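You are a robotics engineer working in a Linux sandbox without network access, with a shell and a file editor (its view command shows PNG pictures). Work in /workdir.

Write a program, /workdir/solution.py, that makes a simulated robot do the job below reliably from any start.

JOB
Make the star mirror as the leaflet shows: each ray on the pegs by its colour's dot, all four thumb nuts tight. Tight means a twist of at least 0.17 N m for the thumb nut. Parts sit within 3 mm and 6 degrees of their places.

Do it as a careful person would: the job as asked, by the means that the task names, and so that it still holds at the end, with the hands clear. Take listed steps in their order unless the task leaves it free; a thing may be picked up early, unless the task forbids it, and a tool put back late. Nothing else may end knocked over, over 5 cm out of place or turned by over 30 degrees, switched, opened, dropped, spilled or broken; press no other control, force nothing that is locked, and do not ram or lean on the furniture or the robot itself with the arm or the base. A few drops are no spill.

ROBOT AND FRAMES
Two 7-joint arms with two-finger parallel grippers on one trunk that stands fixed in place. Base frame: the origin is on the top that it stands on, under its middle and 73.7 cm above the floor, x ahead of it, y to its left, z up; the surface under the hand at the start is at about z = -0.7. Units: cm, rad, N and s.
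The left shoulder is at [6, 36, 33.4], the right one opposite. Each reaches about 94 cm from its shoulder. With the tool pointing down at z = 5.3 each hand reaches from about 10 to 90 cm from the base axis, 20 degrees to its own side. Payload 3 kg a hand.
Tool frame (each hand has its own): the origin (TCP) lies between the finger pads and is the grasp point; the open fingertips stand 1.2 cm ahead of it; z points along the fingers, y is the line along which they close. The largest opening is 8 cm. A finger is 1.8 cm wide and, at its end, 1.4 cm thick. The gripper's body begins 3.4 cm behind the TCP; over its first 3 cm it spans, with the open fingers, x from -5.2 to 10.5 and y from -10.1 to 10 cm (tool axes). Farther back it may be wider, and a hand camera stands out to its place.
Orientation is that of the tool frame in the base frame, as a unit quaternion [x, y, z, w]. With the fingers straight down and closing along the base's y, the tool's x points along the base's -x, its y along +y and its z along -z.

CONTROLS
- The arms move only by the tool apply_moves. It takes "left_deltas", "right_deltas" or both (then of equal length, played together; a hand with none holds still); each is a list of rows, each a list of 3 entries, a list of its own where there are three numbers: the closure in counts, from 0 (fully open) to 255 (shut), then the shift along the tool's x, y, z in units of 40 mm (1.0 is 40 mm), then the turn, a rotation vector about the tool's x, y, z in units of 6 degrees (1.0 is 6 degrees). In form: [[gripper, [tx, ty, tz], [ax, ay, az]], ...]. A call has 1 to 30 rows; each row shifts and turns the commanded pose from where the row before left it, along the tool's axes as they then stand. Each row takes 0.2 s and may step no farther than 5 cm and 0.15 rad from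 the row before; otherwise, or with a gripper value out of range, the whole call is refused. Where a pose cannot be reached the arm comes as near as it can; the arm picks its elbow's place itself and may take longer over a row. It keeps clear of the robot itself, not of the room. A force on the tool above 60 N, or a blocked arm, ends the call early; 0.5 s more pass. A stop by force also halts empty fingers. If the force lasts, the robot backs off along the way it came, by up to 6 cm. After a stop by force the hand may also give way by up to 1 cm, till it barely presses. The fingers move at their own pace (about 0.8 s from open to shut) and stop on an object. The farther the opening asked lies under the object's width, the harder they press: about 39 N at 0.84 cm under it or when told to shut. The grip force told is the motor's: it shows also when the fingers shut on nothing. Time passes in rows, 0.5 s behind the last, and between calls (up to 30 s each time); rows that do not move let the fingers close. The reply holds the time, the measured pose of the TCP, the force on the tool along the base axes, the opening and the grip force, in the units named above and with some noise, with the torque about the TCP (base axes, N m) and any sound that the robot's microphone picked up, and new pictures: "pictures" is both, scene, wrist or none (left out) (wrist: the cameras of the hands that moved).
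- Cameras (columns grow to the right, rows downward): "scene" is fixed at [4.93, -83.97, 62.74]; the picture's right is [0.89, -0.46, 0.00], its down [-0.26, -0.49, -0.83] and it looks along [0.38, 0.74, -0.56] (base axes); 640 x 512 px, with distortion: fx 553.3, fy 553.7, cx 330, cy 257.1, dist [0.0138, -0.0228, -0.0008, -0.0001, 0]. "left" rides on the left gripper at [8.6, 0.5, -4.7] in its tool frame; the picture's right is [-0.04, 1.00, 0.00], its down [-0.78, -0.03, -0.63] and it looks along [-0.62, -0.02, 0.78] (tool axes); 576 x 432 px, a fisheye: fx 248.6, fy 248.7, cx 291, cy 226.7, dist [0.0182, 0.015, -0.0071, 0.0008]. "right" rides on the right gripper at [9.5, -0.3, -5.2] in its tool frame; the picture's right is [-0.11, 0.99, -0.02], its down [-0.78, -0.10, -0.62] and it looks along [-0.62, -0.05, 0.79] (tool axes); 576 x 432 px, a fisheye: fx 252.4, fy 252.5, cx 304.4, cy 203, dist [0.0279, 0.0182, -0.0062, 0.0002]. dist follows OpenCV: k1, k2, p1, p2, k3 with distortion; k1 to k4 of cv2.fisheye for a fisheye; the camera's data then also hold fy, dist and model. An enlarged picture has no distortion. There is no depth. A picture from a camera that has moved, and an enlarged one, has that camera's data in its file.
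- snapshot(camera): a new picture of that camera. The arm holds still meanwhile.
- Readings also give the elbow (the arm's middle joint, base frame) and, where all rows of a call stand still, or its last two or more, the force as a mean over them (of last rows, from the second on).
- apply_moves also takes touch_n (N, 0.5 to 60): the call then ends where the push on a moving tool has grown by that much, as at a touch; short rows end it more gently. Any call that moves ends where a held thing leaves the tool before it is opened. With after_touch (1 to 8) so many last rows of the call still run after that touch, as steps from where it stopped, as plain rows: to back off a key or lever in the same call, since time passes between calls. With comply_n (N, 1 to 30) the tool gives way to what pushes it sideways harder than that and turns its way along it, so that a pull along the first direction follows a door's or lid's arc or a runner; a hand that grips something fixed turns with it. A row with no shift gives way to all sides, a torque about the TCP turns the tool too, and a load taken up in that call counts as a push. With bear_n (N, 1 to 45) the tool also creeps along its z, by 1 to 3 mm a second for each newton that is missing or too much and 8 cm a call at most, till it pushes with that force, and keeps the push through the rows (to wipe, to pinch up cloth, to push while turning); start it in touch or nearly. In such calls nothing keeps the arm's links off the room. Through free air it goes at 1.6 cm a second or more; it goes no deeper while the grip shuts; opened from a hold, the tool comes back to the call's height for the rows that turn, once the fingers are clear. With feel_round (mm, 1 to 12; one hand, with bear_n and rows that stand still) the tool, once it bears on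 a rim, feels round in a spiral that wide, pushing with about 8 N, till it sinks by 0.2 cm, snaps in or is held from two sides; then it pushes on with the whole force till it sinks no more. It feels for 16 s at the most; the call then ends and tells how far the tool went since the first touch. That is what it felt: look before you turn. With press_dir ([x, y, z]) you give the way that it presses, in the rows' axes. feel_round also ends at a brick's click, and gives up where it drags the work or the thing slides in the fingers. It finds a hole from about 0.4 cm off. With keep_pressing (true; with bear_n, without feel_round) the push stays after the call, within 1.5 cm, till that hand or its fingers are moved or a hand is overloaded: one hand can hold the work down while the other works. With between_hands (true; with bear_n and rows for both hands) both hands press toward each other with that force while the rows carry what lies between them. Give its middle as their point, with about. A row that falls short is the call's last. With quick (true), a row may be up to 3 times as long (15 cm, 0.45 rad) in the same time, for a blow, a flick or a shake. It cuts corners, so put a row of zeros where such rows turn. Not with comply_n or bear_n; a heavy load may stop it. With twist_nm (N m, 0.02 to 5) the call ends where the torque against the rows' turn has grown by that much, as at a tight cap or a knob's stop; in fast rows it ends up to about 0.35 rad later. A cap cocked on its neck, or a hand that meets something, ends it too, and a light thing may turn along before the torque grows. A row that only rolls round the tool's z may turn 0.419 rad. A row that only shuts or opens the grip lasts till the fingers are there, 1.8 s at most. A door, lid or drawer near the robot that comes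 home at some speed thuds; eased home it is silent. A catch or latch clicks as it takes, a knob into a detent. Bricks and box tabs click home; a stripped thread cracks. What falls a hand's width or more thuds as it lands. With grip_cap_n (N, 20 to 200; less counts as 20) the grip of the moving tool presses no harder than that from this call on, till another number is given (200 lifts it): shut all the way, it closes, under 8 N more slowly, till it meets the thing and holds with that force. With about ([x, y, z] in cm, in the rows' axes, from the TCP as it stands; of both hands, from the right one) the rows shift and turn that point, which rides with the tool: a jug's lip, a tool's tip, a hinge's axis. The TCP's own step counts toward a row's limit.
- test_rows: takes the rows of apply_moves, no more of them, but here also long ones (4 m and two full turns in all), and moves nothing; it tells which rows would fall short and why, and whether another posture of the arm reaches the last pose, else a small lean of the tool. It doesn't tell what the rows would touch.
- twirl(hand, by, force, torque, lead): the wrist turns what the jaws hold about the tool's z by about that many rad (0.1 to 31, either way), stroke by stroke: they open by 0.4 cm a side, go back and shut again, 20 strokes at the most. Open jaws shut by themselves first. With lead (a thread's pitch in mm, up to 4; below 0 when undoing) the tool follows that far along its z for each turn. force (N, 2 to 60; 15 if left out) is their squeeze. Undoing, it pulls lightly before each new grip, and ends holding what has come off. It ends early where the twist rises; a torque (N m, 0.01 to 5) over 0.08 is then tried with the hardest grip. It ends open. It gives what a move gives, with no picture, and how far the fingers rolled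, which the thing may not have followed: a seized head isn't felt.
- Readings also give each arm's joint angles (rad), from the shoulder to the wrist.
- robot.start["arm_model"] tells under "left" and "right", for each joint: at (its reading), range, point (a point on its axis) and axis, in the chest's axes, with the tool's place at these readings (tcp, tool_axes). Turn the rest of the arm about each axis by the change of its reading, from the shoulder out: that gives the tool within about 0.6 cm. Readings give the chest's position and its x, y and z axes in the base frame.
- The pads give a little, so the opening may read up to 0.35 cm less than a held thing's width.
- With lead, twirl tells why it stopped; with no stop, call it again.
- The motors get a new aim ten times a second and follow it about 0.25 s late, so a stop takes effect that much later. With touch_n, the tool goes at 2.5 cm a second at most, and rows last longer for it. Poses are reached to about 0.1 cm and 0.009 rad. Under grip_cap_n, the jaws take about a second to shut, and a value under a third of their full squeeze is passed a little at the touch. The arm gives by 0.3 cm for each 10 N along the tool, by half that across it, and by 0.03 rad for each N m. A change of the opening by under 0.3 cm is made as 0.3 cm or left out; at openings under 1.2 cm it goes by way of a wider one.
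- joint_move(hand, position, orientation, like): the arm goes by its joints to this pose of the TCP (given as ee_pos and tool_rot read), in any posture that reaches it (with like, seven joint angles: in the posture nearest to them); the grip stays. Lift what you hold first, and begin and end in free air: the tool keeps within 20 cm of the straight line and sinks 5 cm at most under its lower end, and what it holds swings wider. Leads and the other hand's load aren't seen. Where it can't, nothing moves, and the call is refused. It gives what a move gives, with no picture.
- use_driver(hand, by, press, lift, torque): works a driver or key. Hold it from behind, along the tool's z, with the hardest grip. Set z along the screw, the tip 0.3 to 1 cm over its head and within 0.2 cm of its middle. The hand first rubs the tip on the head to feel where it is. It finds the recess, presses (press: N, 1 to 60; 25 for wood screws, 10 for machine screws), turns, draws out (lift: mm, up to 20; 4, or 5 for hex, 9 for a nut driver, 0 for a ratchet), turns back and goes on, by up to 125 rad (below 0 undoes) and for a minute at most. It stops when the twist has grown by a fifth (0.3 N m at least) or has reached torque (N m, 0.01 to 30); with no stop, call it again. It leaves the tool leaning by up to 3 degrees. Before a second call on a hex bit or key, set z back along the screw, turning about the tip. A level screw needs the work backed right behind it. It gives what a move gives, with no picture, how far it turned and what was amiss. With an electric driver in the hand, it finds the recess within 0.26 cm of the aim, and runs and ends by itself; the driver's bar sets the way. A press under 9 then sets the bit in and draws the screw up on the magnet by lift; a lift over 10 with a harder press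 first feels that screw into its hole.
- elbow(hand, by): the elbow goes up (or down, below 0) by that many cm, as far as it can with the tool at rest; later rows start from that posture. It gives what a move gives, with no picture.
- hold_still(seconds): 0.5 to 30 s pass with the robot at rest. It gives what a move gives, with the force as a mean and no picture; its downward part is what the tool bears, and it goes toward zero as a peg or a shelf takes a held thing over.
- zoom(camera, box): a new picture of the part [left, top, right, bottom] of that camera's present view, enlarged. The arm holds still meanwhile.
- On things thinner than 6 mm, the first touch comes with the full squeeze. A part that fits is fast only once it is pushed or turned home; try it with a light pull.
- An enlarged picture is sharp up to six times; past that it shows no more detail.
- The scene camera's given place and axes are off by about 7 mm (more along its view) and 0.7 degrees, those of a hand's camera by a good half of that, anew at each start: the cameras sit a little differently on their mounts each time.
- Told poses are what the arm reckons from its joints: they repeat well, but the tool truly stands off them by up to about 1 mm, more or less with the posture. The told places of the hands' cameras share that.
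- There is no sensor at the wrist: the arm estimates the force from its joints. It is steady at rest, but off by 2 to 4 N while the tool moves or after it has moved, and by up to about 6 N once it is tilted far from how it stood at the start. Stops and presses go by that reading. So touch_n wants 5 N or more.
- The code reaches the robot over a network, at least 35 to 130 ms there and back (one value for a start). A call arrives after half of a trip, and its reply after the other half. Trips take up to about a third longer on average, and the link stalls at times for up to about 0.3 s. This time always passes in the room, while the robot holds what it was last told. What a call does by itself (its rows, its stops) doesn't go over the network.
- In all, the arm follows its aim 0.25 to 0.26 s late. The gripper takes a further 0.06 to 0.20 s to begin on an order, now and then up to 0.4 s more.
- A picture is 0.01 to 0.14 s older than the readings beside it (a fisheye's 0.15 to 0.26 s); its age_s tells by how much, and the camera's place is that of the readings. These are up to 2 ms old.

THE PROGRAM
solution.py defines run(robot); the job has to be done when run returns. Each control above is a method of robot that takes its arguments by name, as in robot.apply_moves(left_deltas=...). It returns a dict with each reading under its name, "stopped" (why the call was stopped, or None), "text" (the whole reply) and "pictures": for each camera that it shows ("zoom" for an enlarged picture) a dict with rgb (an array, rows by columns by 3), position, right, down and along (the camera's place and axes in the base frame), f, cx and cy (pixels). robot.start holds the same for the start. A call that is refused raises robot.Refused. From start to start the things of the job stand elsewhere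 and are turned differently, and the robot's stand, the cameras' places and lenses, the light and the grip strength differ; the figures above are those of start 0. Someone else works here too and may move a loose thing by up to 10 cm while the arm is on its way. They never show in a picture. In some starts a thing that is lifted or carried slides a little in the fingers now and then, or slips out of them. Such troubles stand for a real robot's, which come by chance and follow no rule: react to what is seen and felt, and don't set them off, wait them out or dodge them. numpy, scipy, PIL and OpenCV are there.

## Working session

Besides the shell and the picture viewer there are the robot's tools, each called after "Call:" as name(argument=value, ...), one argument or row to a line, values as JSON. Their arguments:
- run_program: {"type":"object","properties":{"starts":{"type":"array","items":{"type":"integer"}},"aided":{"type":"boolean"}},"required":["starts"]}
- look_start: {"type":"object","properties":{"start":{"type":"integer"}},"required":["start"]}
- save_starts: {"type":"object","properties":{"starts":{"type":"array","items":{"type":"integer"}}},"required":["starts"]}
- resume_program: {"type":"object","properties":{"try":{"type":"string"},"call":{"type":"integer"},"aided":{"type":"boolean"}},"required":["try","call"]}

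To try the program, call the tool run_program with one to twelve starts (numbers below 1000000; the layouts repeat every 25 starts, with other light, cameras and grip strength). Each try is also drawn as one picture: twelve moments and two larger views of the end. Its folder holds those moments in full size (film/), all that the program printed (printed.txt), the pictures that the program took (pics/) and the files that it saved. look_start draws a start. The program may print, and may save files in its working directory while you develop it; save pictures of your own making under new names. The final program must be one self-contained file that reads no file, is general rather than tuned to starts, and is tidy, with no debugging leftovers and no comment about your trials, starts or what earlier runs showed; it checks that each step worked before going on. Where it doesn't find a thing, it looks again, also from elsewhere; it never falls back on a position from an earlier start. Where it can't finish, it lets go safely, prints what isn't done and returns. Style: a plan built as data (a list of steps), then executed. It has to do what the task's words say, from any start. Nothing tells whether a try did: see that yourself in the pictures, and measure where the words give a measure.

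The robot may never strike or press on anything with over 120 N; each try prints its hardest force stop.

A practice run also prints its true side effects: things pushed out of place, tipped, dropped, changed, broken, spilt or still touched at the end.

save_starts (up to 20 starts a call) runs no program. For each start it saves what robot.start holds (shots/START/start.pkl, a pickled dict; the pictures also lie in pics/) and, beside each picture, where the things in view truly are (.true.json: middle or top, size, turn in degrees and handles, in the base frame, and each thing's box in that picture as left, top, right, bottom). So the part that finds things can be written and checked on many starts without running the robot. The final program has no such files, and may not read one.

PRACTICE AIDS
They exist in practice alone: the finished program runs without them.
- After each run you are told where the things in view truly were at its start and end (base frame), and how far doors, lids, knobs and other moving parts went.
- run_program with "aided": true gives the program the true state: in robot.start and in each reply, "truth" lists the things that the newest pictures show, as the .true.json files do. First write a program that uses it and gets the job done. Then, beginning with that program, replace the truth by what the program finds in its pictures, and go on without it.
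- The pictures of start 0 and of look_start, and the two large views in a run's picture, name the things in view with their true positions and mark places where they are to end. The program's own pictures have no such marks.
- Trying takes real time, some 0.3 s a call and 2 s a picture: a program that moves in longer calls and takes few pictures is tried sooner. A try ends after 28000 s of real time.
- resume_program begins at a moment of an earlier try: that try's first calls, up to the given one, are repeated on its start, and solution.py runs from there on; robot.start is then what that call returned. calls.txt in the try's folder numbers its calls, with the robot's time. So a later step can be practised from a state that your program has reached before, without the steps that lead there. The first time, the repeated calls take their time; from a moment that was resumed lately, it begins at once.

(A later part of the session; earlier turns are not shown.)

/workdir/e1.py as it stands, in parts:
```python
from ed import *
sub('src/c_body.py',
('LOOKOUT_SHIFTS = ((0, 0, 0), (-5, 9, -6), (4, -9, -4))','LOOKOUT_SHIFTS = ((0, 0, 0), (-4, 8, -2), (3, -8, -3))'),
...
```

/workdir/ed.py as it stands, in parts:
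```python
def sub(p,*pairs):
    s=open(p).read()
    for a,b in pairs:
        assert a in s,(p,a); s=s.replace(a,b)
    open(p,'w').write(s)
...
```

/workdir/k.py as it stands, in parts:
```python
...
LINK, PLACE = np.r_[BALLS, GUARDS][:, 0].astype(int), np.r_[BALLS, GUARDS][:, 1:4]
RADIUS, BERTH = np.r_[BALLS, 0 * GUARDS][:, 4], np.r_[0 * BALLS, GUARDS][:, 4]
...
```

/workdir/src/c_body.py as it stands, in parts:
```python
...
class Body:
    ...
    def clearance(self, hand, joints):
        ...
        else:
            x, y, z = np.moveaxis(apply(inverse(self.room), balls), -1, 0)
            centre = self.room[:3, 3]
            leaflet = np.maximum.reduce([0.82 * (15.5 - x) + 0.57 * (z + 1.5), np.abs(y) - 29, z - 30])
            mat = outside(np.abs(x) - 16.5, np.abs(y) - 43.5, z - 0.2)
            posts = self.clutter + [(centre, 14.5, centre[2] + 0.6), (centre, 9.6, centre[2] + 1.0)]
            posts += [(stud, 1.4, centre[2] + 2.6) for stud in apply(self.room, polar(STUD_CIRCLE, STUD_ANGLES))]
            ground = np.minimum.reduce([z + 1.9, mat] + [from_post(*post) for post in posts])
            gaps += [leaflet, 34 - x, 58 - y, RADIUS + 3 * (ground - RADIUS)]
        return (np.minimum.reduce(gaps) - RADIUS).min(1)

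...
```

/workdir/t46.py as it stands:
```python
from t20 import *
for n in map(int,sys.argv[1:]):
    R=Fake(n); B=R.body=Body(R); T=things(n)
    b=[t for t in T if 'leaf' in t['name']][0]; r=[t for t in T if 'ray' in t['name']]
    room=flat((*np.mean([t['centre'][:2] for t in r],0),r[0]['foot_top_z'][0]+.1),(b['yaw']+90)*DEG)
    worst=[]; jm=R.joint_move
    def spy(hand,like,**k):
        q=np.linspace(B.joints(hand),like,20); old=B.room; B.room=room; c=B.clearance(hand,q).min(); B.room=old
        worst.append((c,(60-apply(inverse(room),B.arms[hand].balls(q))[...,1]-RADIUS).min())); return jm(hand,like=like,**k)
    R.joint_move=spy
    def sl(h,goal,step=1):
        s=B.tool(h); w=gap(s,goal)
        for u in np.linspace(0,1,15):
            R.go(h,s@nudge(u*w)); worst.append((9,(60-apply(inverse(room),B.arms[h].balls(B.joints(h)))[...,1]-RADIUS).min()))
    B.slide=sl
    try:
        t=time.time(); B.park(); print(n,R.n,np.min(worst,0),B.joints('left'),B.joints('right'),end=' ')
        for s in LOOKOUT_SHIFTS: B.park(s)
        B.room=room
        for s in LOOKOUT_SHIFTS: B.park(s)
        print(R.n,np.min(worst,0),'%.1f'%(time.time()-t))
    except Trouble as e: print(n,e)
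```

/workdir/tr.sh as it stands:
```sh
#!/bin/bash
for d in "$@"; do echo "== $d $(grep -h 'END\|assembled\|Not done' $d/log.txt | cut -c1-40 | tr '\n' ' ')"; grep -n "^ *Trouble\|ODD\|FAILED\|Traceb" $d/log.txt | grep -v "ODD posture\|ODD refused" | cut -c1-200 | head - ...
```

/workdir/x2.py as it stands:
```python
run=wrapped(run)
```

Call:
run_program(
  starts=[17,18,19,20],
)

```text
start 17: the program ran to its end; ended at 1369 s after 1046 calls; force stops 0; side effects: none; picture: runs/039_start17/film.png
truly, at the start (base frame, cm): forked ray middle [26.7, 20.7, 1.7], turned -177.0 degrees; forked ray middle [47.5, -21.9, 1.7], turned 3.0 degrees; forked ray middle [40.4, 23.0, 1.7], turned -166.0 degrees; forked ray middle [33.3, -24.0, 1.7], turned -168.0 degrees; forked ray middle [27.4, 12.2, 1.7], turned 15.0 degrees; forked ray middle [41.6, 15.1, 1.7], turned -165.0 degrees; forked ray middle [48.2, -30.5, 1.7], turned 29.0 degrees; forked ray middle [33.9, -31.7, 1.7], turned -164.0 degrees; hanger strap middle [39.0, 32.1, 1.7], turned -81.0 degrees; round mirror middle [37.7, -46.1, 1.5], turned 40.0 degrees; clamp ring middle [49.6, -39.2, 1.8], turned 91.0 degrees; thumb nut middle [4.3, 14.5, 0.5], turned -56.0 degrees; thumb nut middle [4.7, 23.1, 0.5], turned -33.0 degrees; thumb nut middle [29.8, 29.3, 1.4], turned 143.0 degrees; thumb nut middle [25.8, 34.7, 1.4], turned 140.0 degrees; leaflet middle [65.1, -0.4, 13.7], turned -81.0 degrees
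truly, at the end (base frame, cm): forked ray middle [33.1, 2.3, 1.8], turned 119.0 degrees; forked ray middle [35.0, -12.6, 1.8], turned -105.0 degrees; forked ray middle [44.2, -0.6, 1.8], turned 32.0 degrees; forked ray middle [45.0, -6.8, 1.8], turned -15.0 degrees; forked ray middle [30.2, -8.7, 1.8], turned -151.0 degrees; forked ray middle [39.3, 3.1, 1.8], turned 75.0 degrees; forked ray middle [41.3, -11.7, 1.8], turned -60.0 degrees; forked ray middle [29.3, -2.6, 1.8], turned 164.0 degrees; hanger strap middle [45.6, -3.6, 1.8], turned -83.0 degrees; round mirror middle [37.2, -4.7, 2.4], turned -46.0 degrees; clamp ring middle [37.2, -4.7, 2.2], turned -173.0 degrees; thumb nut middle [33.0, -5.3, 3.1], turned -7.0 degrees; thumb nut middle [41.3, -4.2, 3.1], turned 64.0 degrees; thumb nut middle [37.7, -8.9, 3.2], turned -105.0 degrees; thumb nut middle [36.6, -0.6, 3.1], turned 76.0 degrees

start 18: the program ran to its end; ended at 1330 s after 1055 calls; force stops 0; side effects: none; picture: runs/039_start18/film.png
truly, at the start (base frame, cm): forked ray middle [28.5, -6.9, 1.5], turned 5.0 degrees; forked ray middle [28.6, 30.9, 1.5], turned -175.0 degrees; forked ray middle [27.9, -15.5, 1.5], turned -11.0 degrees; forked ray middle [42.6, -7.6, 1.5], turned 172.0 degrees; forked ray middle [43.1, 38.4, 1.5], turned 0.0 degrees; forked ray middle [42.0, -15.1, 1.5], turned -178.0 degrees; forked ray middle [43.4, 30.2, 1.5], turned -168.0 degrees; forked ray middle [28.9, 38.3, 1.5], turned -178.0 degrees; hanger strap middle [43.7, 48.2, 1.5], turned 81.0 degrees; round mirror middle [25.7, -29.5, 1.3], turned 119.0 degrees; clamp ring middle [42.2, -24.5, 1.6], turned 72.0 degrees; thumb nut middle [22.0, 41.1, 1.2], turned -75.0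 degrees; thumb nut middle [18.5, 51.3, 0.3], turned -74.0 degrees; thumb nut middle [30.2, 48.6, 1.2], turned 99.0 degrees; thumb nut middle [31.5, 54.6, 0.7], turned 62.0 degrees; leaflet middle [62.4, 10.0, 13.4], turned -91.0 degrees
truly, at the end (base frame, cm): forked ray middle [27.8, 8.7, 1.6], turned -160.0 degrees; forked ray middle [38.9, 19.1, 1.6], turned 64.0 degrees; forked ray middle [38.4, 3.9, 1.6], turned -70.0 degrees; forked ray middle [32.1, 4.1, 1.6], turned -115.0 degrees; forked ray middle [43.2, 14.5, 1.6], turned 20.0 degrees; forked ray middle [42.9, 8.2, 1.6], turned -25.0 degrees; forked ray middle [32.6, 19.3, 1.6], turned 109.0 degrees; forked ray middle [28.0, 15.0, 1.6], turned 154.0 degrees; hanger strap middle [44.1, 11.2, 1.6], turned -92.0 degrees; round mirror middle [35.5, 11.6, 2.2], turned -18.0 degrees; clamp ring middle [35.5, 11.5, 2.1], turned 88.0 degrees; thumb nut middle [35.7, 15.8, 3.0], turned -81.0 degrees; thumb nut middle [39.7, 11.4, 3.0], turned 3.0 degrees; thumb nut middle [31.3, 11.7, 3.0], turned 40.0 degrees; thumb nut middle [35.4, 7.3, 3.0], turned -97.0 degrees

start 19: the program ran to its end; ended at 1234 s after 1050 calls; force stops 0; side effects: none; picture: runs/039_start19/film.png
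truly, at the start (base frame, cm): forked ray middle [31.5, 22.5, 1.2], turned -5.0 degrees; forked ray middle [32.0, 30.1, 1.2], turned 5.0 degrees; forked ray middle [43.2, -22.9, 1.2], turned 172.0 degrees; forked ray middle [45.6, 29.5, 1.2], turned -17.0 degrees; forked ray middle [29.8, -13.9, 1.2], turned 3.0 degrees; forked ray middle [43.6, -14.9, 1.2], turned 171.0 degrees; forked ray middle [29.4, -22.8, 1.2], turned -10.0 degrees; forked ray middle [45.4, 21.1, 1.2], turned -178.0 degrees; hanger strap middle [46.8, 38.6, 1.2], turned 67.0 degrees; round mirror middle [22.3, -36.9, 1.0], turned 43.0 degrees; clamp ring middle [43.2, -31.9, 1.3], turned 98.0 degrees; thumb nut middle [22.0, 34.7, 0.1], turned -60.0 degrees; thumb nut middle [30.7, 48.2, 0.1], turned -145.0 degrees; thumb nut middle [32.4, 38.3, 0.9], turned -6.0 degrees; thumb nut middle [33.1, 42.1, 0.9], turned -136.0 degrees; leaflet middle [64.9, -3.3, 12.3], turned -96.0 degrees
truly, at the end (base frame, cm): forked ray middle [45.2, 6.1, 1.3], turned 17.0 degrees; forked ray middle [34.2, -3.6, 1.3], turned -117.0 degrees; forked ray middle [30.1, 1.0, 1.3], turned -161.0 degrees; forked ray middle [41.2, 10.7, 1.3], turned 64.0 degrees; forked ray middle [35.1, 11.1, 1.3], turned 109.0 degrees; forked ray middle [44.9, 0.0, 1.3], turned -28.0 degrees; forked ray middle [40.3, -4.0, 1.3], turned -72.0 degrees; forked ray middle [30.5, 7.1, 1.3], turned 153.0 degrees; hanger strap middle [46.1, 2.9, 1.3], turned -95.0 degrees; round mirror middle [37.6, 3.5, 1.9], turned -64.0 degrees; clamp ring middle [37.7, 3.6, 1.8], turned 176.0 degrees; thumb nut middle [38.0, 7.7, 2.6], turned -121.0 degrees; thumb nut middle [41.8, 3.3, 2.7], turned -72.0 degrees; thumb nut middle [37.4, -0.6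, 2.7], turned -93.0 degrees; thumb nut middle [33.6, 3.8, 2.7], turned -36.0 degrees

start 20: the program ran to its end; ended at 1198 s after 947 calls; force stops 0; side effects: none; picture: runs/039_start20/film.png
truly, at the start (base frame, cm): forked ray middle [30.0, 12.6, 1.3], turned 177.0 degrees; forked ray middle [30.3, 21.0, 1.3], turned 0.0 degrees; forked ray middle [28.7, -34.8, 1.3], turned -13.0 degrees; forked ray middle [44.0, -35.5, 1.3], turned 9.0 degrees; forked ray middle [45.3, 11.7, 1.3], turned 1.0 degrees; forked ray middle [44.5, -26.8, 1.3], turned -178.0 degrees; forked ray middle [29.1, -26.9, 1.3], turned 170.0 degrees; forked ray middle [44.7, 20.2, 1.3], turned -178.0 degrees; hanger strap middle [45.9, 30.0, 1.3], turned 108.0 degrees; round mirror middle [24.7, -41.6, 1.1], turned 76.0 degrees; clamp ring middle [44.1, -44.6, 1.4], turned 62.0 degrees; thumb nut middle [20.5, 21.1, 0.2], turned -95.0 degrees; thumb nut middle [27.5, 34.6, 1.0], turned 118.0 degrees; thumb nut middle [31.6, 42.5, 0.1], turned -37.0 degrees; leaflet middle [64.5, -8.3, 12.6], turned -90.0 degrees; eight-sided backboard middle [37.0, -7.3, 1.8], turned -91.0 degrees
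truly, at the end (base frame, cm): forked ray middle [45.0, -4.4, 1.4], turned 18.0 degrees; forked ray middle [40.6, 0.5, 1.4], turned 64.0 degrees; forked ray middle [39.9, -15.2, 1.4], turned -71.0 degrees; forked ray middle [44.7, -10.9, 1.4], turned -25.0 degrees; forked ray middle [34.1, 0.7, 1.4], turned 110.0 degrees; forked ray middle [33.4, -15.0, 1.4], turned -116.0 degrees; forked ray middle [29.0, -10.1, 1.4], turned -161.0 degrees; forked ray middle [29.3, -3.7, 1.4], turned 155.0 degrees; hanger strap middle [45.8, -7.7, 1.4], turned -93.0 degrees; round mirror middle [36.9, -7.4, 2.0], turned 0.0 degrees; clamp ring middle [37.0, -7.3, 1.9], turned 87.0 degrees; thumb nut middle [32.6, -7.1, 2.8], turned -160.0 degrees; thumb nut middle [37.2, -2.9, 2.9], turned -128.0 degrees; thumb nut middle [36.8, -11.6, 2.8], turned -116.0 degrees; thumb nut middle [41.4, -7.5, 2.8], turned 3.0 degrees
```

```bash
cd /workdir && ./tr.sh runs/039*; for d in runs/039*; do echo $d; grep -B1 "wrench.*True" $d/log.txt | grep twists | awk '{print $(NF-3),$(NF-2),$(NF-1),$NF}'; done; grep "choose" runs/039_start17/log.txt | cut -c1-170
```

```text
== runs/039_start17 The star mirror is assembled and its fou END 2890.3661522865295 1369.4 
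278:Trouble: stopped in row 6 (left hand): the held thing left the tool; the commanded pose is now the measured one
== runs/039_start18 The star mirror is assembled and its fou END 2316.837656021118 1330.0 
278:Trouble: the thumb nut is not seen where it was expected
293:Trouble: the thumb nut is not seen where it was expected
334:Trouble: the thumb nut does not go onto its seat
485:Trouble: no thumb nut is seen within reach
== runs/039_start19 The star mirror is assembled and its fou END 2524.313576221466 1234.3 
137:Trouble: stopped (left hand): the held thing left the tool; the commanded pose is now the measured one
359:Trouble: stopped in row 5 (left hand): the held thing left the tool; the commanded pose is now the measured one
== runs/039_start20 The star mirror is assembled and its fou END 2324.500453233719 1198.1 
runs/039_start17
runs/039_start18
runs/039_start19
runs/039_start20
 choose  pink ray<41.55 23.27 1.31 y-165.8 t3.2> pink ray at 22.5 -> {left pink ray<41.55 23.27 1.31 y-165.8 t3.2> <0.24 0.00 0.96 y-0.0 t0.0>}
 choose  pink ray<27.83 20.82 1.32 y-176.6 t0.0> pink ray at 112.5 -> {right pink ray<27.83 20.82 1.32 y-176.6 t0.0> <0.24 0.00 0.96 y180.0 t0.0>}
 choose  pink ray<26.36 11.90 1.23 y15.1 t0.0> pink ray at 202.5 -> {right pink ray<26.36 11.90 1.23 y15.1 t0.0> <0.24 0.00 0.96 y-0.0 t0.0>}
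 choose  pink ray<47.30 -31.00 1.29 y28.5 t0.0> pink ray at 292.5 -> {right pink ray<47.30 -31.00 1.29 y28.5 t0.0> <0.24 0.00 0.96 y180.0 t0.0>}
 choose  teal ray<42.80 15.38 1.31 y-165.3 t0.0> teal ray at 67.5 -> {left teal ray<42.80 15.38 1.31 y-165.3 t0.0> <0.24 0.00 0.96 y-0.0 t0.0>}
 choose  teal ray<34.99 -31.38 1.49 y-164.5 t0.0> teal ray at 157.5 -> {right teal ray<34.99 -31.38 1.49 y-164.5 t0.0> <-1.76 0.00 1.01 y-0.0 t0.0>}
 choose  teal ray<46.48 -21.85 1.36 y2.8 t0.0> teal ray at 247.5 -> {right teal ray<46.48 -21.85 1.36 y2.8 t0.0> <0.24 0.00 0.96 y180.0 t0.0>}
 choose  teal ray<34.45 -23.68 1.38 y-167.7 t0.0> teal ray at 337.5 -> {left teal ray<34.45 -23.68 1.38 y-167.7 t0.0> <0.24 0.00 0.96 y180.0 t0.0>}
 choose  hanger strap<39.05 32.19 1.49 y8.8 t0.0> hanger strap at 0 -> {right hanger strap<39.05 32.19 1.49 y8.8 t0.0> <-0.48 0.00 1.01 y180.0 t0.0>}
 choose  mirror<37.65 -46.04 0.67 y8.7 t0.0> mirror -> {right mirror<37.65 -46.04 0.67 y8.7 t0.0> <0.00 0.00 1.72 y-50.0 t0.0>}
 choose  clamp ring<49.62 -39.11 1.45 y0.6 t0.0> clamp ring -> {right clamp ring<49.62 -39.11 1.45 y0.6 t0.0> <-2.69 -2.69 1.25 y135.0 t0.0>}
 choose  thumb nut<4.80 23.10 -0.01 y27.5 t0.0> thumb nut at 0 -> {left thumb nut<4.80 23.10 -0.01 y27.5 t0.0> <0.09 -0.35 1.98 y105.0 t51.0>}
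 choose  thumb nut<6.25 21.39 0.09 y2.7 t0.0> thumb nut at 0 -> {right thumb nut<6.25 21.39 0.09 y2.7 t0.0> <0.00 0.00 1.96 y-75.0 t20.0>}
 choose  thumb nut<4.39 14.57 -0.04 y3.8 t0.0> thumb nut at 180 -> {right thumb nut<4.39 14.57 -0.04 y3.8 t0.0> <0.00 0.00 1.86 y75.0 t10.0>}
 choose  thumb nut<25.87 34.76 0.80 y-9.8 t0.0> thumb nut at 90 -> {left thumb nut<25.87 34.76 0.80 y-9.8 t0.0> <0.00 0.00 1.86 y-15.0 t10.0>}
 choose  thumb nut<29.88 29.33 0.81 y-7.1 t0.0> thumb nut at 270 -> {left thumb nut<29.88 29.33 0.81 y-7.1 t0.0> <0.00 0.00 1.86 y-135.0 t10.0>}
```

Call:
run_program(
  starts=[21,22,23,24],
)

```text
start 21: the program ran to its end; ended at 1243 s after 930 calls; force stops 0; side effects: none; picture: runs/040_start21/film.png
truly, at the start (base frame, cm): forked ray middle [36.5, -4.8, 0.9], turned -168.0 degrees; forked ray middle [26.8, 34.3, 0.9], turned -176.0 degrees; forked ray middle [21.6, -11.0, 0.9], turned -3.0 degrees; forked ray middle [41.2, 41.2, 0.9], turned 180.0 degrees; forked ray middle [35.8, -12.3, 0.9], turned -13.0 degrees; forked ray middle [27.3, 42.8, 0.9], turned 6.0 degrees; forked ray middle [41.2, 33.1, 0.9], turned 172.0 degrees; forked ray middle [22.2, -3.1, 0.9], turned -180.0 degrees; hanger strap middle [42.5, 50.6, 0.9], turned -69.0 degrees; round mirror middle [14.3, -22.7, 0.8], turned -142.0 degrees; clamp ring middle [34.6, -22.4, 1.0], turned 93.0 degrees; thumb nut middle [24.1, 54.1, 0.6], turned 37.0 degrees; thumb nut middle [25.8, 61.2, -0.3], turned 118.0 degrees; thumb nut middle [35.4, 47.7, 0.6], turned 49.0 degrees; thumb nut middle [32.2, 56.0, 0.6], turned 42.0 degrees; leaflet middle [59.5, 11.9, 13.0], turned -96.0 degrees
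truly, at the end (base frame, cm): forked ray middle [29.3, 22.9, 1.0], turned 105.0 degrees; forked ray middle [27.3, 7.8, 1.0], turned -120.0 degrees; forked ray middle [23.5, 12.9, 1.0], turned -165.0 degrees; forked ray middle [35.6, 22.0, 1.0], turned 59.0 degrees; forked ray middle [33.6, 7.0, 1.0], turned -75.0 degrees; forked ray middle [24.3, 19.1, 1.0], turned 150.0 degrees; forked ray middle [39.4, 17.1, 1.0], turned 14.0 degrees; forked ray middle [38.6, 10.8, 1.0], turned -30.0 degrees; hanger strap middle [40.0, 13.8, 1.0], turned -98.0 degrees; round mirror middle [31.4, 14.9, 1.6], turned 92.0 degrees; clamp ring middle [31.4, 15.0, 1.5], turned 172.0 degrees; thumb nut middle [30.9, 10.8, 2.4], turned 107.0 degrees; thumb nut middle [35.7, 14.4, 2.4], turned -19.0 degrees; thumb nut middle [27.3, 15.6, 2.4], turned 31.0 degrees; thumb nut middle [32.0, 19.2, 2.4], turned 17.0 degrees

start 22: the program ran to its end; ended at 43 s after 18 calls; force stops 0; side effects: none; picture: runs/040_start22/film.png
truly, at the start (base frame, cm): forked ray middle [28.5, 15.6, 1.0], turned 9.0 degrees; forked ray middle [28.9, 7.3, 1.0], turned 176.0 degrees; forked ray middle [26.9, -29.8, 1.0], turned 175.0 degrees; forked ray middle [40.8, -30.1, 1.0], turned 167.0 degrees; forked ray middle [42.7, 15.0, 1.0], turned -6.0 degrees; forked ray middle [40.0, -38.4, 1.0], turned 176.0 degrees; forked ray middle [43.1, 7.1, 1.0], turned 172.0 degrees; forked ray middle [26.6, -38.1, 1.0], turned -179.0 degrees; hanger strap middle [43.6, 24.5, 1.0], turned 79.0 degrees; round mirror middle [20.8, -56.1, 0.0], turned 21.0 degrees; clamp ring middle [40.3, -48.2, 1.1], turned -77.0 degrees; thumb nut middle [12.5, 9.9, -0.2], turned -80.0 degrees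; thumb nut middle [17.6, 24.7, -0.2], turned 48.0 degrees; thumb nut middle [33.2, 25.5, 0.7], turned 107.0 degrees; thumb nut middle [38.8, 33.5, -0.2], turned -179.0 degrees; leaflet middle [62.4, -15.9, 11.7], turned -92.0 degrees
truly, at the end (base frame, cm): forked ray middle [28.5, 15.6, 1.0], turned 9.0 degrees; forked ray middle [28.9, 7.3, 1.0], turned 176.0 degrees; forked ray middle [26.9, -29.8, 1.0], turned 175.0 degrees; forked ray middle [40.8, -30.1, 1.0], turned 167.0 degrees; forked ray middle [42.7, 15.0, 1.0], turned -6.0 degrees; forked ray middle [40.0, -38.4, 1.0], turned 176.0 degrees; forked ray middle [43.1, 7.1, 1.0], turned 172.0 degrees; forked ray middle [26.6, -38.1, 1.0], turned -179.0 degrees; hanger strap middle [43.6, 24.5, 1.0], turned 79.0 degrees; round mirror middle [20.8, -56.1, 0.0], turned 21.0 degrees; clamp ring middle [40.3, -48.2, 1.1], turned -77.0 degrees; thumb nut middle [12.5, 9.9, -0.2], turned -80.0 degrees; thumb nut middle [17.6, 24.7, -0.2], turned 48.0 degrees; thumb nut middle [33.2, 25.5, 0.7], turned 107.0 degrees; thumb nut middle [38.8, 33.5, -0.2], turned -179.0 degrees

start 23: the program ran to its end; ended at 1383 s after 1075 calls; force stops 0; side effects: none; picture: runs/040_start23/film.png
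truly, at the start (base frame, cm): forked ray middle [26.9, 31.9, 1.5], turned 161.0 degrees; forked ray middle [31.0, -6.6, 1.5], turned 156.0 degrees; forked ray middle [29.2, -14.8, 1.5], turned -3.0 degrees; forked ray middle [18.0, -3.4, 1.5], turned -179.0 degrees; forked ray middle [42.6, 35.3, 1.5], turned 161.0 degrees; forked ray middle [29.1, 39.9, 1.5], turned -14.0 degrees; forked ray middle [15.9, -11.0, 1.5], turned -10.0 degrees; forked ray middle [40.2, 28.5, 1.5], turned -26.0 degrees; hanger strap middle [45.1, 44.5, 1.5], turned 85.0 degrees; round mirror middle [12.4, -24.0, 1.3], turned 101.0 degrees; clamp ring middle [27.0, -23.1, 1.6], turned -85.0 degrees; thumb nut middle [13.9, 45.9, 0.3], turned -29.0 degrees; thumb nut middle [16.0, 60.9, 0.3], turned -95.0 degrees; thumb nut middle [36.4, 43.4, 1.2], turned -75.0 degrees; thumb nut middle [39.8, 56.4, 0.3], turned 17.0 degrees; leaflet middle [55.5, -2.8, 13.9], turned -106.0 degrees
truly, at the end (base frame, cm): forked ray middle [28.5, 20.4, 1.6], turned 96.0 degrees; forked ray middle [35.6, 7.6, 1.6], turned -39.0 degrees; forked ray middle [30.3, 4.7, 1.6], turned -83.0 degrees; forked ray middle [24.5, 6.4, 1.6], turned -129.0 degrees; forked ray middle [37.3, 13.5, 1.6], turned 6.0 degrees; forked ray middle [34.3, 18.8, 1.6], turned 51.0 degrees; forked ray middle [21.5, 11.7, 1.6], turned -174.0 degrees; forked ray middle [23.2, 17.5, 1.6], turned 141.0 degrees; hanger strap middle [37.3, 10.3, 1.6], turned -106.0 degrees; round mirror middle [29.3, 12.5, 2.1], turned 28.0 degrees; clamp ring middle [29.4, 12.6, 2.0], turned 164.0 degrees; thumb nut middle [25.5, 13.7, 2.9], turned 106.0 degrees; thumb nut middle [33.3, 11.4, 2.9], turned -13.0 degrees; thumb nut middle [28.3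, 8.6, 2.9], turned 100.0 degrees; thumb nut middle [30.5, 16.5, 2.9], turned 155.0 degrees

start 24: the program ran to its end; ended at 1260 s after 948 calls; force stops 0; side effects: none; picture: runs/040_start24/film.png
truly, at the start (base frame, cm): forked ray middle [36.8, 41.1, 1.7], turned -7.0 degrees; forked ray middle [44.0, -14.8, 1.7], turned 3.0 degrees; forked ray middle [44.3, -6.6, 1.7], turned -175.0 degrees; forked ray middle [30.2, -4.3, 1.7], turned -179.0 degrees; forked ray middle [35.3, 32.6, 1.7], turned 165.0 degrees; forked ray middle [51.0, 39.0, 1.7], turned -8.0 degrees; forked ray middle [50.0, 30.4, 1.7], turned 167.0 degrees; forked ray middle [29.1, -12.9, 1.7], turned -10.0 degrees; hanger strap middle [52.5, 49.2, 1.7], turned -99.0 degrees; round mirror middle [20.9, -30.1, 0.6], turned 61.0 degrees; clamp ring middle [42.7, -24.4, 1.8], turned -101.0 degrees; thumb nut middle [18.8, 52.2, 0.5], turned -78.0 degrees; thumb nut middle [17.6, 57.6, 0.5], turned -56.0 degrees; thumb nut middle [37.1, 47.4, 1.3], turned 22.0 degrees; thumb nut middle [42.6, 55.2, 1.3], turned 72.0 degrees; leaflet middle [67.9, 11.4, 12.1], turned -101.0 degrees
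truly, at the end (base frame, cm): forked ray middle [32.0, 11.2, 1.8], turned -167.0 degrees; forked ray middle [47.1, 8.8, 1.8], turned -31.0 degrees; forked ray middle [42.0, 5.1, 1.8], turned -77.0 degrees; forked ray middle [33.0, 17.6, 1.8], turned 148.0 degrees; forked ray middle [48.2, 15.0, 1.8], turned 12.0 degrees; forked ray middle [44.5, 20.1, 1.8], turned 57.0 degrees; forked ray middle [38.2, 21.2, 1.8], turned 103.0 degrees; forked ray middle [35.8, 6.1, 1.8], turned -122.0 degrees; hanger strap middle [48.7, 11.8, 1.8], turned -99.0 degrees; round mirror middle [40.1, 13.1, 2.3], turned -46.0 degrees; clamp ring middle [40.1, 13.2, 2.2], turned -100.0 degrees; thumb nut middle [35.9, 13.8, 3.2], turned 51.0 degrees; thumb nut middle [44.3, 12.5, 3.2], turned 43.0 degrees; thumb nut middle [39.4, 8.9, 3.2], turned -39.0 degrees; thumb nut middle [40.8, 17.4, 3.1], turned -69.0 degrees
```

```bash
cd /workdir && ./tr.sh runs/040*; cut -c1-220 runs/040_start22/log.txt | head -40; grep -h "twists\|wrench" runs/040_start21/log.txt | cut -c1-250 | head -8
```

```text
== runs/040_start21 The star mirror is assembled and its fou END 2431.034114599228 1242.8 
== runs/040_start22 Not done: the whole assembly, since the  END 75.1591944694519 28.4 
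5:Trouble: the left arm finds no clear way to [34. -7. 20.]
10:Trouble: the left arm finds no clear way to [34. -7. 20.]
15:Trouble: the left arm finds no clear way to [34. -7. 20.]
== runs/040_start23 The star mirror is assembled and its fou END 2804.1991832256317 1382.7 
== runs/040_start24 The star mirror is assembled and its fou END 2637.2766778469086 1259.7 
find_board  @0 #0
 locate #9 backboard <34.25 -11.94 1.00 y0.0 t0.0> -> S0.87<34.08 -11.96 1.06 y-3.0 t0.4> d [-0.17 -0.01  0.06  0.26  0.34 -3.  ] 0.2s
calibrate  left @14 #11
 !! calibrate Trouble('the left arm finds no clear way to [34. -7. 20.]')
Trouble: the left arm finds no clear way to [34. -7. 20.]
find_board  @14 #11
 locate #15 backboard <34.25 -11.94 1.00 y0.0 t0.0> -> S0.88<34.11 -12.01 1.09 y-3.0 t0.4> d [-0.14 -0.07  0.09  0.25  0.34 -3.01] 0.2s
calibrate  left @28 #15
 !! calibrate Trouble('the left arm finds no clear way to [34. -7. 20.]')
Trouble: the left arm finds no clear way to [34. -7. 20.]
find_board  @28 #15
 locate #18 backboard <34.25 -11.94 1.00 y0.0 t0.0> -> S0.88<34.11 -12.01 1.09 y-3.0 t0.4> d [-0.14 -0.07  0.09  0.25  0.34 -3.01] 0.2s
calibrate  left @28 #18
 !! calibrate Trouble('the left arm finds no clear way to [34. -7. 20.]')
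Trouble: the left arm finds no clear way to [34. -7. 20.]
Not done: the whole assembly, since the kit could not be made out.
END 75.1591944694519 28.4
 wrench  right -> True
 twists 0.26/2.13 0.31/2.13 0.38/2.13 0.47/2.13 0.53/2.13 0.55/2.13
 wrench  right -> True
 twists -0.20/2.25 -0.07/2.25 -0.16/2.25 0.08/2.25 0.13/2.25 0.13/2.25 0.17/2.25 0.16/2.25 0.22/2.13 0.31/2.13 0.44/2.13 0.48/2.13 0.67/2.13
 wrench  right -> False
 twists -0.17/2.25 -0.10/2.25 -0.14/2.25 -0.21/2.25 -0.08/2.25 -0.11/2.25 -0.12/2.25 0.00/2.25 -0.08/2.25 -0.02/2.25 -0.05/2.25 -0.06/2.25 -0.05/2.25 -0.06/2.25 -0.09/2.25 -0.01/2.25 -0.06/2.25 -0.11/2.25
 wrench  right -> False
 twists -0.07/2.25 -0.06/2.25 0.00/2.25 -0.07/2.25 -0.10/2.25 -0.09/2.25 -0.07/2.25 -0.09/2.25 -0.08/2.25 0.03/2.25 0.04/2.25 0.03/2.25 -0.01/2.25 0.02/2.25 0.24/2.25 0.21/2.25 0.29/2.25 0.28/2.25
```

Call:
save_starts(
  starts=[18,19,20,21,22,23,24],
)

```text
shots/18: start.pkl, pics/000_scene.true.json, pics/000_right.true.json, pics/000_left.true.json
shots/19: start.pkl, pics/000_scene.true.json, pics/000_right.true.json, pics/000_left.true.json
shots/20: start.pkl, pics/000_scene.true.json, pics/000_right.true.json, pics/000_left.true.json
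shots/21: start.pkl, pics/000_scene.true.json, pics/000_right.true.json, pics/000_left.true.json
shots/22: start.pkl, pics/000_scene.true.json, pics/000_right.true.json, pics/000_left.true.json
shots/23: start.pkl, pics/000_scene.true.json, pics/000_right.true.json, pics/000_left.true.json
shots/24: start.pkl, pics/000_scene.true.json, pics/000_right.true.json, pics/000_left.true.json
```

View /workdir/runs/040_start22/film.png

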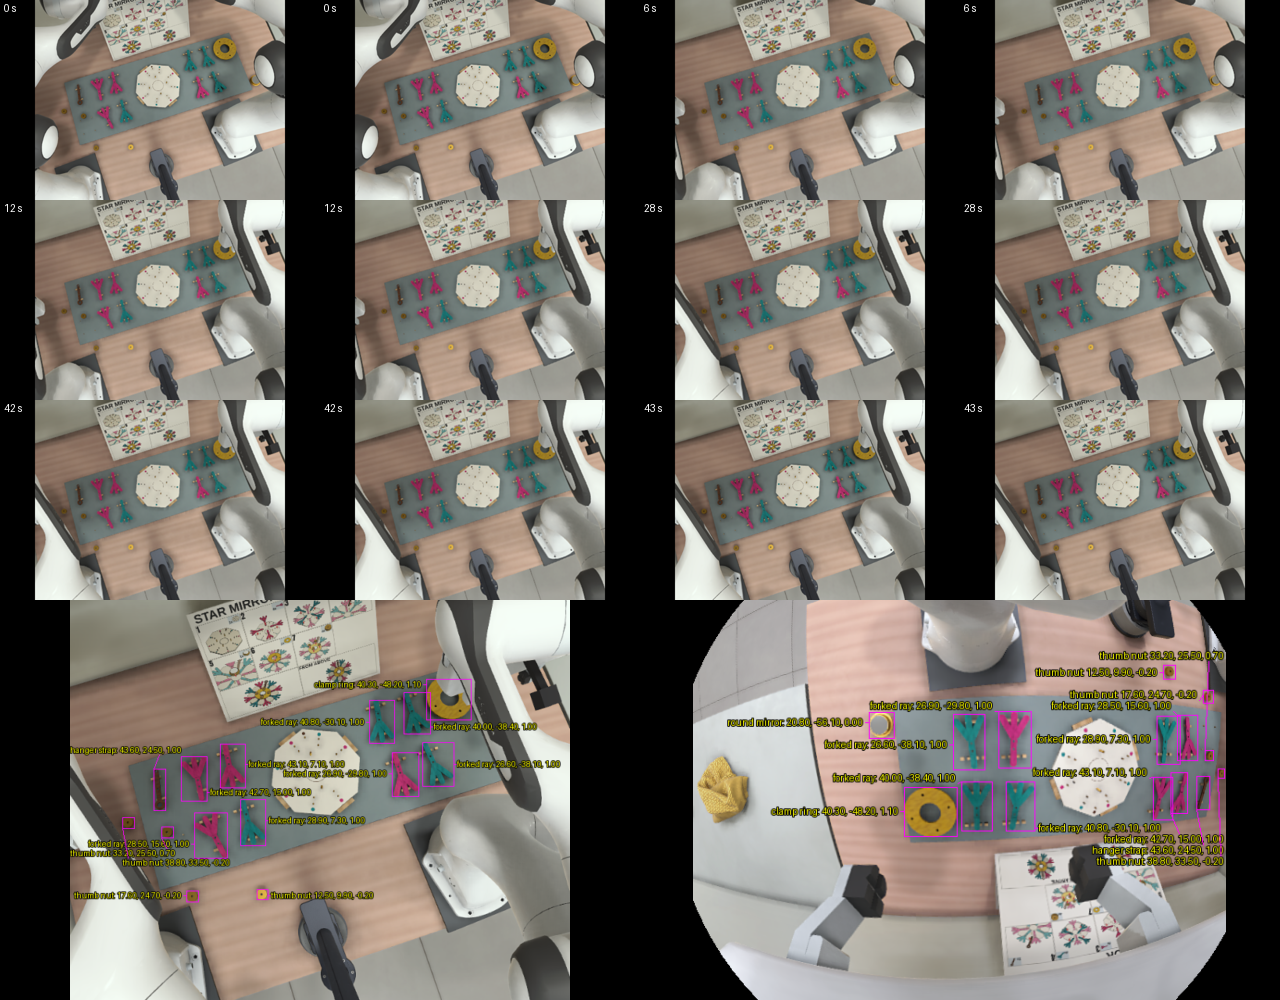

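```bash
cd /workdir && python3 - <<'E'
from ed import *
sub('src/c_body.py',('''            gaps += [leaflet, 34 - x, 58 - y, RADIUS + 3 * (ground - RADIUS)]
''','''            walls = np.where(LINK > 0, np.minimum(34 - x, 58 - y), np.inf)
            gaps += [leaflet, walls, RADIUS + 3 * (ground - RADIUS)]
'''))
E
./build.sh dev.py x2.py; python3 t46.py $(seq 17 24) | cut -c1-20,100-; cat t28.py; time python3 t20.py 0 0 22 17 20
```

```text
17 3 [0.07 1.97] [-00.13] 13 [0.07 1.97] 0.5
18 3 [ 0.01 21.03] [  0.27] 13 [ 0.01 20.57] 0.5
19 3 [-0.12 10.23] [  0.27] 13 [-0.12 10.23] 0.5
20 3 [0.2 3.7] [-0.313] 13 [0.2 3.7] 0.5
21 3 [ 0.14 13.89] [  0.27] 13 [ 0.14 13.89] 0.5
22 4 [0.08 0.59] [-00.13] 14 [-0.8   0.59] 0.5
23 2 [ 0.31 14.92] [  0.27] 12 [ 0.31 14.92] 0.4
24 2 [ 0.37 20.22] [  0.27] 12 [ 0.37 20.22] 0.4
from t20 import *
import itertools
R,B,N,F=setup(0); home=dict(B.now); N.parts=[]
def note(*a): print('   ',*a)
for bx,by,yw in [(36,-4,3),(33,23,2),(33,24,6),(31,30,12),(31,30,-12),(32,34,0),(39,30,-10),(31,-10,10),(39,-10,-15),(39,-10,15),(31,10,15),(31,10,-15)]:
    B.now=dict(home); N.board=B.room=flat((bx,by,1),yw*DEG); t=time.time(); out=[]
    try:
        for s in LOOKOUT_SHIFTS[::-1]: B.park(s); out.append(min(B.clearance(h,B.joints(h))[0] for h in HANDS))
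        for hand in HANDS:
            side=SIDE[hand]; R.n=0; fl=0
            for y, z, yaw in ((5, 19, 0), (5, 10, 0), (-4, 10, 0), (0, 9, -1.2), (0, 9, 1.2), (0, 8, 0)):
                place = N.board[:3, 3] + (0, side * y, z)
                place[0] += max(0, 33 - norm(place[:2] - B.arms[hand].shoulder[:2]))
                try: B.travel(hand, [pointing_down(place, side * yaw)]); fl+=abs(B.joints(hand)[4])>1
                except Trouble as e: note(e,yaw)
            centre=N.board[:3,3]
            way = B.easiest(hand, [[pointing_down(centre + (TIP + z) * UP, yaw) for z in (6, 2)] for yaw in STUD_ANGLES])
            try: B.travel(hand,way)
            except Trouble as e: note('feel',e)
            out+=[R.n,fl,B.joints(hand)[4]]
            B.park()
        hand=N.near_hand(); B.travel(hand,[pointing_down(B.room[:3, 3] + (3, 0, 16), 0, 20 * DEG)]); B.park()
        for a in STUD_ANGLES:
            def way(yaw):
                tool = pointing_down(apply(N.board,polar(4.2,a,1.65+TIP)), yaw)
                return way_down(tool) + [tool @ flat((0, 0, 0), roll) for roll in np.linspace(-0.5, np.pi + 0.5, 6)]
            out.append(min(B.effort(h,way(y)) for h,y in itertools.product(HANDS, np.arange(12) * np.pi / 6)))
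    except Trouble as e: note('X',e)
    print(bx,by,yw,np.array(out),'%.0fs'%(time.time()-t))
17 high thumb nut left [ 4.7  23.1   0.51] [ 1.8   0.07 -0.55  2.94  0.39  1.04  0.03] [ 1.29  0.86 -0.2   1.42 -0.29  1.65 -0.49] [ 2.    1.52 13.61  0.    0.   51.    1.74  0.13]
44 moves len top flip flip lean tchoose troute
[1.11 1.87 9.12 0.23 0.   2.3  0.63 0.12]
[[ 1.    1.9   8.58  0.    0.    0.    0.25  0.1 ]
 [ 1.    3.05 10.33  1.    0.   10.    1.58  0.17]
 [ 3.    4.   15.35  1.    0.   51.    3.65  0.41]]
real	0m36.536s
user	0m35.916s
sys	0m0.808s
```

```bash
cd /workdir && sed -n '272,345p;470,500p' runs/039_start18/log.txt | grep -v "S0.[0-4]\|!!" | cut -c1-200; grep "thumb nut" runs/039_start18/log.txt | head -20 | grep "S0.[5-9]" | cut -c1-150
```

```text
 survey  [thumb nut] @506 #427
 choose  thumb nut<54.89 -1.40 3.38 y-2.5 t37.1> thumb nut at 0 -> {right thumb nut<54.89 -1.40 3.38 y-2.5 t37.1> <-0.47 -0.13 1.95 y15.0 t56.0>}
 pick  {right thumb nut<54.89 -1.40 3.38 y-2.5 t37.1> <-0.47 -0.13 1.95 y15.0 t56.0>} @510 #429
  locate #433 thumb nut <54.89 -1.40 3.38 y-2.5 t37.1> -> S0.52<53.60 -0.80 2.96 y-10.4 t46.1> d [-1.25  0.8  -0.15 -0.37 19.52  5.57] 0.7s
Trouble: the thumb nut is not seen where it was expected
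recover  [] @518 #433
 survey  [pink ray teal ray hanger strap clamp ring mirror] @518 #433
 survey  [thumb nut] @518 #433
  locate #443 thumb nut <55.17 -1.09 1.89 y-0.6 t0.0> -> S0.66<54.75 -1.22 3.50 y2.3 t32.8> d [ -0.41  -0.14   1.61 -31.77   7.35   5.1 ] 1.3s
fit  thumb nut at 0 @524 #443
 survey  [thumb nut] @524 #443
 choose  thumb nut<54.75 -1.22 3.50 y2.3 t32.8> thumb nut at 0 -> {left thumb nut<54.75 -1.22 3.50 y2.3 t32.8> <-0.35 -0.09 1.98 y15.0 t51.0>}
 pick  {left thumb nut<54.75 -1.22 3.50 y2.3 t32.8> <-0.35 -0.09 1.98 y15.0 t51.0>} @524 #443
  locate #448 thumb nut <54.75 -1.22 3.50 y2.3 t32.8> -> S0.51<53.49 -0.49 2.90 y-13.1 t35.6> d [-1.13  1.07 -0.25 11.28 22.57 -4.51] 0.7s
Trouble: the thumb nut is not seen where it was expected
recover  [] @541 #448
 survey  [pink ray teal ray hanger strap clamp ring mirror] @541 #448
 survey  [thumb nut] @541 #448
  locate #459 thumb nut <55.17 -1.09 1.89 y-0.6 t0.0> -> S0.66<55.91 -2.35 2.08 y-14.2 t29.5> d [  0.76  -1.25   0.19 -28.91  -5.79 -15.58] 1.3s
fit  thumb nut at 0 @548 #459
 survey  [thumb nut] @548 #459
 choose  thumb nut<55.91 -2.35 2.08 y-14.2 t29.5> thumb nut at 0 -> None
 choose  thumb nut<18.50 51.28 -0.16 y-13.7 t0.0> thumb nut at 0 -> {left thumb nut<18.50 51.28 -0.16 y-13.7 t0.0> <0.00 0.00 1.73 y75.0 t0.0>}
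 pick  {left thumb nut<18.50 51.28 -0.16 y-13.7 t0.0> <0.00 0.00 1.73 y75.0 t0.0>} @548 #459
  locate #465 thumb nut <18.50 51.28 -0.16 y-13.7 t0.0> -> S0.89<18.52 51.33 -0.20 y-13.7 t0.1> d [-0.    0.05 -0.04  0.1   0.02 -0.02] 0.1s
  locate #468 thumb nut <18.52 51.33 -0.20 y-13.7 t0.0> -> S0.87<18.53 51.34 -0.21 y-13.7 t0.1> d [ 0.01  0.01 -0.01  0.08  0.05 -0.05] 0.1s
    #470 apply_moves stopped in row 9 (left hand): the force on the tool changed by as much as was asked; the commanded p  <18.54 51.31 1.82 y61.5 t0.2>
  closed 2.24 55.90 [ 0.7 -0.1  0.7] <18.54 51.30 1.82 y61.5 t0.2> [-1.12 -0.02 -2.54 -0.66]
 insert  {left thumb nut<18.53 51.34 -0.21 y-13.7 t0.0> <0.00 0.00 1.73 y75.0 t0.0>} thumb nut at 0 @578 #472
  locate #474 thumb nut <18.49 51.29 6.05 y-13.8 t0.1> -> S0.90<18.52 51.34 5.75 y-14.1 t0.3> d [ 0.02  0.06 -0.3  -0.05  0.14 -0.3 ] 0.1s
  ODD refused joint_move it found no way there; nothing moved [-0.24  0.14 -0.81  2.83 -2.73 -0.24 -0.37] [ 0.66  0.1  -0.03  2.67  0.01  0.37  0.35]
  ODD refused joint_move it found no way there; nothing moved [-0.24  0.14 -0.81  2.83 -2.73 -0.24 -0.37] [ 0.21  0.12 -0.42  2.75 -1.36  0.06 -0.01]
  board #479 0.99 [-0.06  0.06  0.02  0.07] 
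  locate #482 thumb nut <39.74 11.57 5.24 y89.6 t0.1> -> S0.88<39.78 11.56 5.19 y84.8 t0.3> d [-0.01 -0.05 -0.04 -0.21  0.14 -4.81] 0.1s
    #484 apply_moves stopped in row 14 (left hand): the force on the tool changed by as much as was asked; the commanded   <39.78 11.53 5.51 y169.4 t0.3>
  board #487 0.99 [-0.03 -0.02 -0.01 -0.  ] 
  locate #490 thumb nut <39.78 11.56 5.24 y89.3 t0.1> -> S0.89<39.73 11.59 5.20 y89.2 t0.2> d [ 0.03  0.04 -0.05  0.02  0.13 -0.12] 0.1s
    #492 apply_moves stopped in row 14 (left hand): the force on the tool changed by as much as was asked; the commanded   <39.77 11.47 5.57 y169.9 t0.3>
  board #495 0.99 [-0.01  0.01 -0.01 -0.01] 
  locate #498 thumb nut <39.56 11.58 5.24 y89.6 t0.0> -> S0.89<39.55 11.57 5.21 y89.6 t0.2> d [-0.01  0.02 -0.03  0.11  0.13 -0.02] 0.1s
    #500 apply_moves stopped in row 14 (left hand): the force on the tool changed by as much as was asked; the commanded   <39.57 11.55 5.59 y169.9 t0.3>
  board #503 0.99 [ 0.03 -0.01  0.01 -0.02] 
  locate #506 thumb nut <39.69 11.34 5.18 y89.6 t0.0> -> S0.90<39.68 11.39 5.16 y89.6 t0.1> d [ 0.05  0.01 -0.02  0.09  0.12 -0.04] 0.1s
    #509 apply_moves stopped in row 14 (left hand): the force on the tool changed by as much as was asked; the commanded   <39.81 11.29 5.57 y169.9 t0.3>
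  board #512 0.99 [0.01 0.   0.   0.02] 
  locate #515 thumb nut <39.83 11.57 5.23 y89.6 t0.0> -> S0.88<39.82 11.58 5.23 y89.5 t0.5> d [ 0.01  0.01 -0.    0.48 -0.02 -0.1 ] 0.1s
    #519 apply_moves stopped in row 14 (left hand): the force on the tool changed by as much as was asked; the commanded   <39.94 11.52 5.61 y169.9 t0.3>
  board #522 0.99 [-0.04 -0.    0.01 -0.  ] 
  locate #525 thumb nut <39.69 11.69 5.18 y89.5 t0.0> -> S0.88<39.63 11.70 5.16 y89.3 t0.6> d [ 0.    0.06 -0.02  0.62  0.03 -0.15] 0.1s
    #528 apply_moves stopped in row 14 (left hand): the force on the tool changed by as much as was asked; the commanded   <39.81 11.59 5.49 y169.9 t0.3>
Trouble: the thumb nut does not go onto its seat
recover  [] @641 #529
 ODD refused joint_move it found no way there; nothing moved [ 0.65  0.1  -0.02  2.68  0.01  0.37  0.45] [-0.43  0.13 -0.58  2.81 -2.82 -0.23 -0.25]
 ODD refused joint_move it found no way there; nothing moved [ 0.11  0.11 -0.29  2.75 -1.38  0.08  0.08] [-0.43  0.13 -0.58  2.81 -2.82 -0.23 -0.25]
 ODD posture [-0.27  0.14 -0.78  2.83 -2.69 -0.24 -0.42] [-0.43  0.13 -0.58  2.81 -2.82 -0.23 -0.25]
   #533 apply_moves stopped in row 20 (left hand): the force on the tool changed by as much as was asked; the commanded   <18.55 51.33 1.87 y61.1 t0.3>
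 survey  [pink ray teal ray hanger strap clamp ring mirror] @655 #535
 survey  [thumb nut] @655 #535
  locate #544 thumb nut <18.63 51.05 0.71 y-19.5 t0.0> -> S0.84<18.56 51.30 -0.16 y-19.1 t0.6> d [-0.15  0.22 -0.88 -0.61 -0.03  0.42] 0.1s
fit  thumb nut at 0 @664 #544
 survey  [thumb nut] @664 #544
 choose  thumb nut<18.56 51.30 -0.16 y-19.1 t0.0> thumb nut at 0 -> {left thumb nut<18.56 51.30 -0.16 y-19.1 t0.0> <0.00 0.00 1.73 y15.0 t0.0>}
 closed 2.27 16.20 [-0.5  0.7 -0.6] <35.67 15.80 4.35 y-30.2 t0.2> [ 0.76  0.28 -0.33 -1.35]
 closed 2.22 16.20 [-0.4  0.1 -0.3] <35.67 15.78 4.36 y-30.1 t0.1> [ 0.77  0.27 -0.31 -1.36]
  closed 2.16 55.80 [-0.2  1.   0. ] <35.65 15.80 4.39 y-29.9 t0.2> [ 0.77  0.27 -0.32 -1.36]
 wrench  right -> False
 twists 0.09/2.16 0.06/2.16 0.05/2.16 0.01/2.16 0.05/2.16 0.01/2.16 0.10/2.16 -0.02/2.16 -0.02/2.16 0.05/2.16 0.15/2.16 0.10/2.16 -0.01/2.16 -0.03/2.16 0.06/2.16 -0.05/2.16 0.17/2.16 0.01/2.16
  closed 2.16 56.10 [ 1.4  0.5 -0.5] <35.65 15.78 4.39 y-30.3 t0.2> [ 0.76  0.28 -0.33 -1.34]
 wrench  right -> True
 twists 0.11/2.16 0.00/2.16 0.06/2.16 0.13/2.16 0.07/2.16 0.26/2.16 0.24/2.13 0.30/2.13 0.40/2.11 0.48/2.11 0.54/2.11 0.66/2.11
 board #902 0.96 [-0.   -0.02 -0.01 -0.68] 
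 locate #903 thumb nut <35.71 15.76 2.75 y-92.3 t0.0> -> S0.80<35.75 15.75 2.41 y-81.6 t0.1> d [ 0.01  0.04 -0.34  0.11  0.1  10.58] 0.1s
 offsets [0.02 0.23 0.02]
fit  thumb nut at 270 @1150 #903
 survey  [thumb nut] @1150 #903
 choose  thumb nut<55.91 -2.35 2.08 y-14.2 t29.5> thumb nut at 270 -> None
Trouble: no thumb nut is seen within reach
recover  [] @1155 #905
 survey  [pink ray teal ray hanger strap clamp ring mirror] @1155 #905
 survey  [thumb nut] @1155 #905
  locate #914 thumb nut <31.30 54.45 0.66 y-21.1 t0.0> -> S0.86<31.44 54.22 0.17 y-17.7 t38.7> d [  0.22  -0.16  -0.49 -35.57 -14.7   -1.23] 1.1s
fit  thumb nut at 270 @1162 #914
 survey  [thumb nut] @1162 #914
 choose  thumb nut<31.44 54.22 0.17 y-17.7 t38.7> thumb nut at 270 -> {left thumb nut<31.44 54.22 0.17 y-17.7 t38.7> <0.00 0.00 2.00 y-75.0 t25.0>}
 pick  {left thumb nut<31.44 54.22 0.17 y-17.7 t38.7> <0.00 0.00 2.00 y-75.0 t25.0>} @1162 #914
  locate #918 thumb nut <31.44 54.22 0.17 y-17.7 t38.7> -> S0.87<31.41 54.23 0.22 y-17.2 t38.7> d [-0.02 -0.04  0.05 -0.02 -0.05  0.57] 0.1s
  locate #921 thumb nut <31.41 54.23 0.22 y-17.2 t38.7> -> S0.84<31.43 54.21 0.21 y-17.2 t38.7> d [ 0.02 -0.   -0.02  0.04  0.02 -0.03] 0.1s
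  closed 2.16 56.30 [ 1.5  2.  -0.2] <31.40 55.50 1.78 y-96.2 t14.2> [-0.76  0.15  0.85  0.01]
 insert  {left thumb nut<31.43 54.21 0.21 y-17.2 t38.7> <0.00 0.00 2.00 y-75.0 t25.0>} thumb nut at 270 @1180 #925
  locate #927 thumb nut <31.16 54.90 6.12 y-17.1 t38.7> -> S0.90<31.17 54.88 6.20 y-17.9 t38.5> d [ 0.03 -0.05  0.05  0.12  0.27 -0.69] 0.8s
 locate #88 thumb nut <21.99 41.08 0.70 y-19.7 t0.0> -> S0.95<21.92 41.10 0.77 y-14.7 t1.1> d [-0.08  0.    0.08  0.18  1.03  4.97] 0.1s
 locate #89 thumb nut <30.16 48.55 0.70 y-19.7 t0.0> -> S0.90<30.14 48.55 0.64 y-20.9 t0.1> d [-0.03 -0.01 -0.05 -0.08 -0.05 -1.16] 0.2s
 locate #90 thumb nut <18.58 51.07 0.70 y-19.7 t0.0> -> S0.85<18.50 51.28 -0.16 y-13.7 t0.5> d [-0.14  0.17 -0.86 -0.42  0.21  6.  ] 0.1s
 locate #93 thumb nut <55.20 -1.11 1.90 y-0.7 t0.0> -> S0.65<54.89 -1.40 3.38 y-2.5 t37.1> d [ -0.3   -0.3    1.49 -36.03   7.92   0.66] 1.7s
  locate #433 thumb nut <54.89 -1.40 3.38 y-2.5 t37.1> -> S0.52<53.60 -0.80 2.96 y-10.4 t46.1> d [-1.25  0.8  -0.15 -0.37 19.52  5.57] 0.7s
  locate #443 thumb nut <55.17 -1.09 1.89 y-0.6 t0.0> -> S0.66<54.75 -1.22 3.50 y2.3 t32.8> d [ -0.41  -0.14   1.61 -31.77   7.35   5.1 ] 1.3s
```

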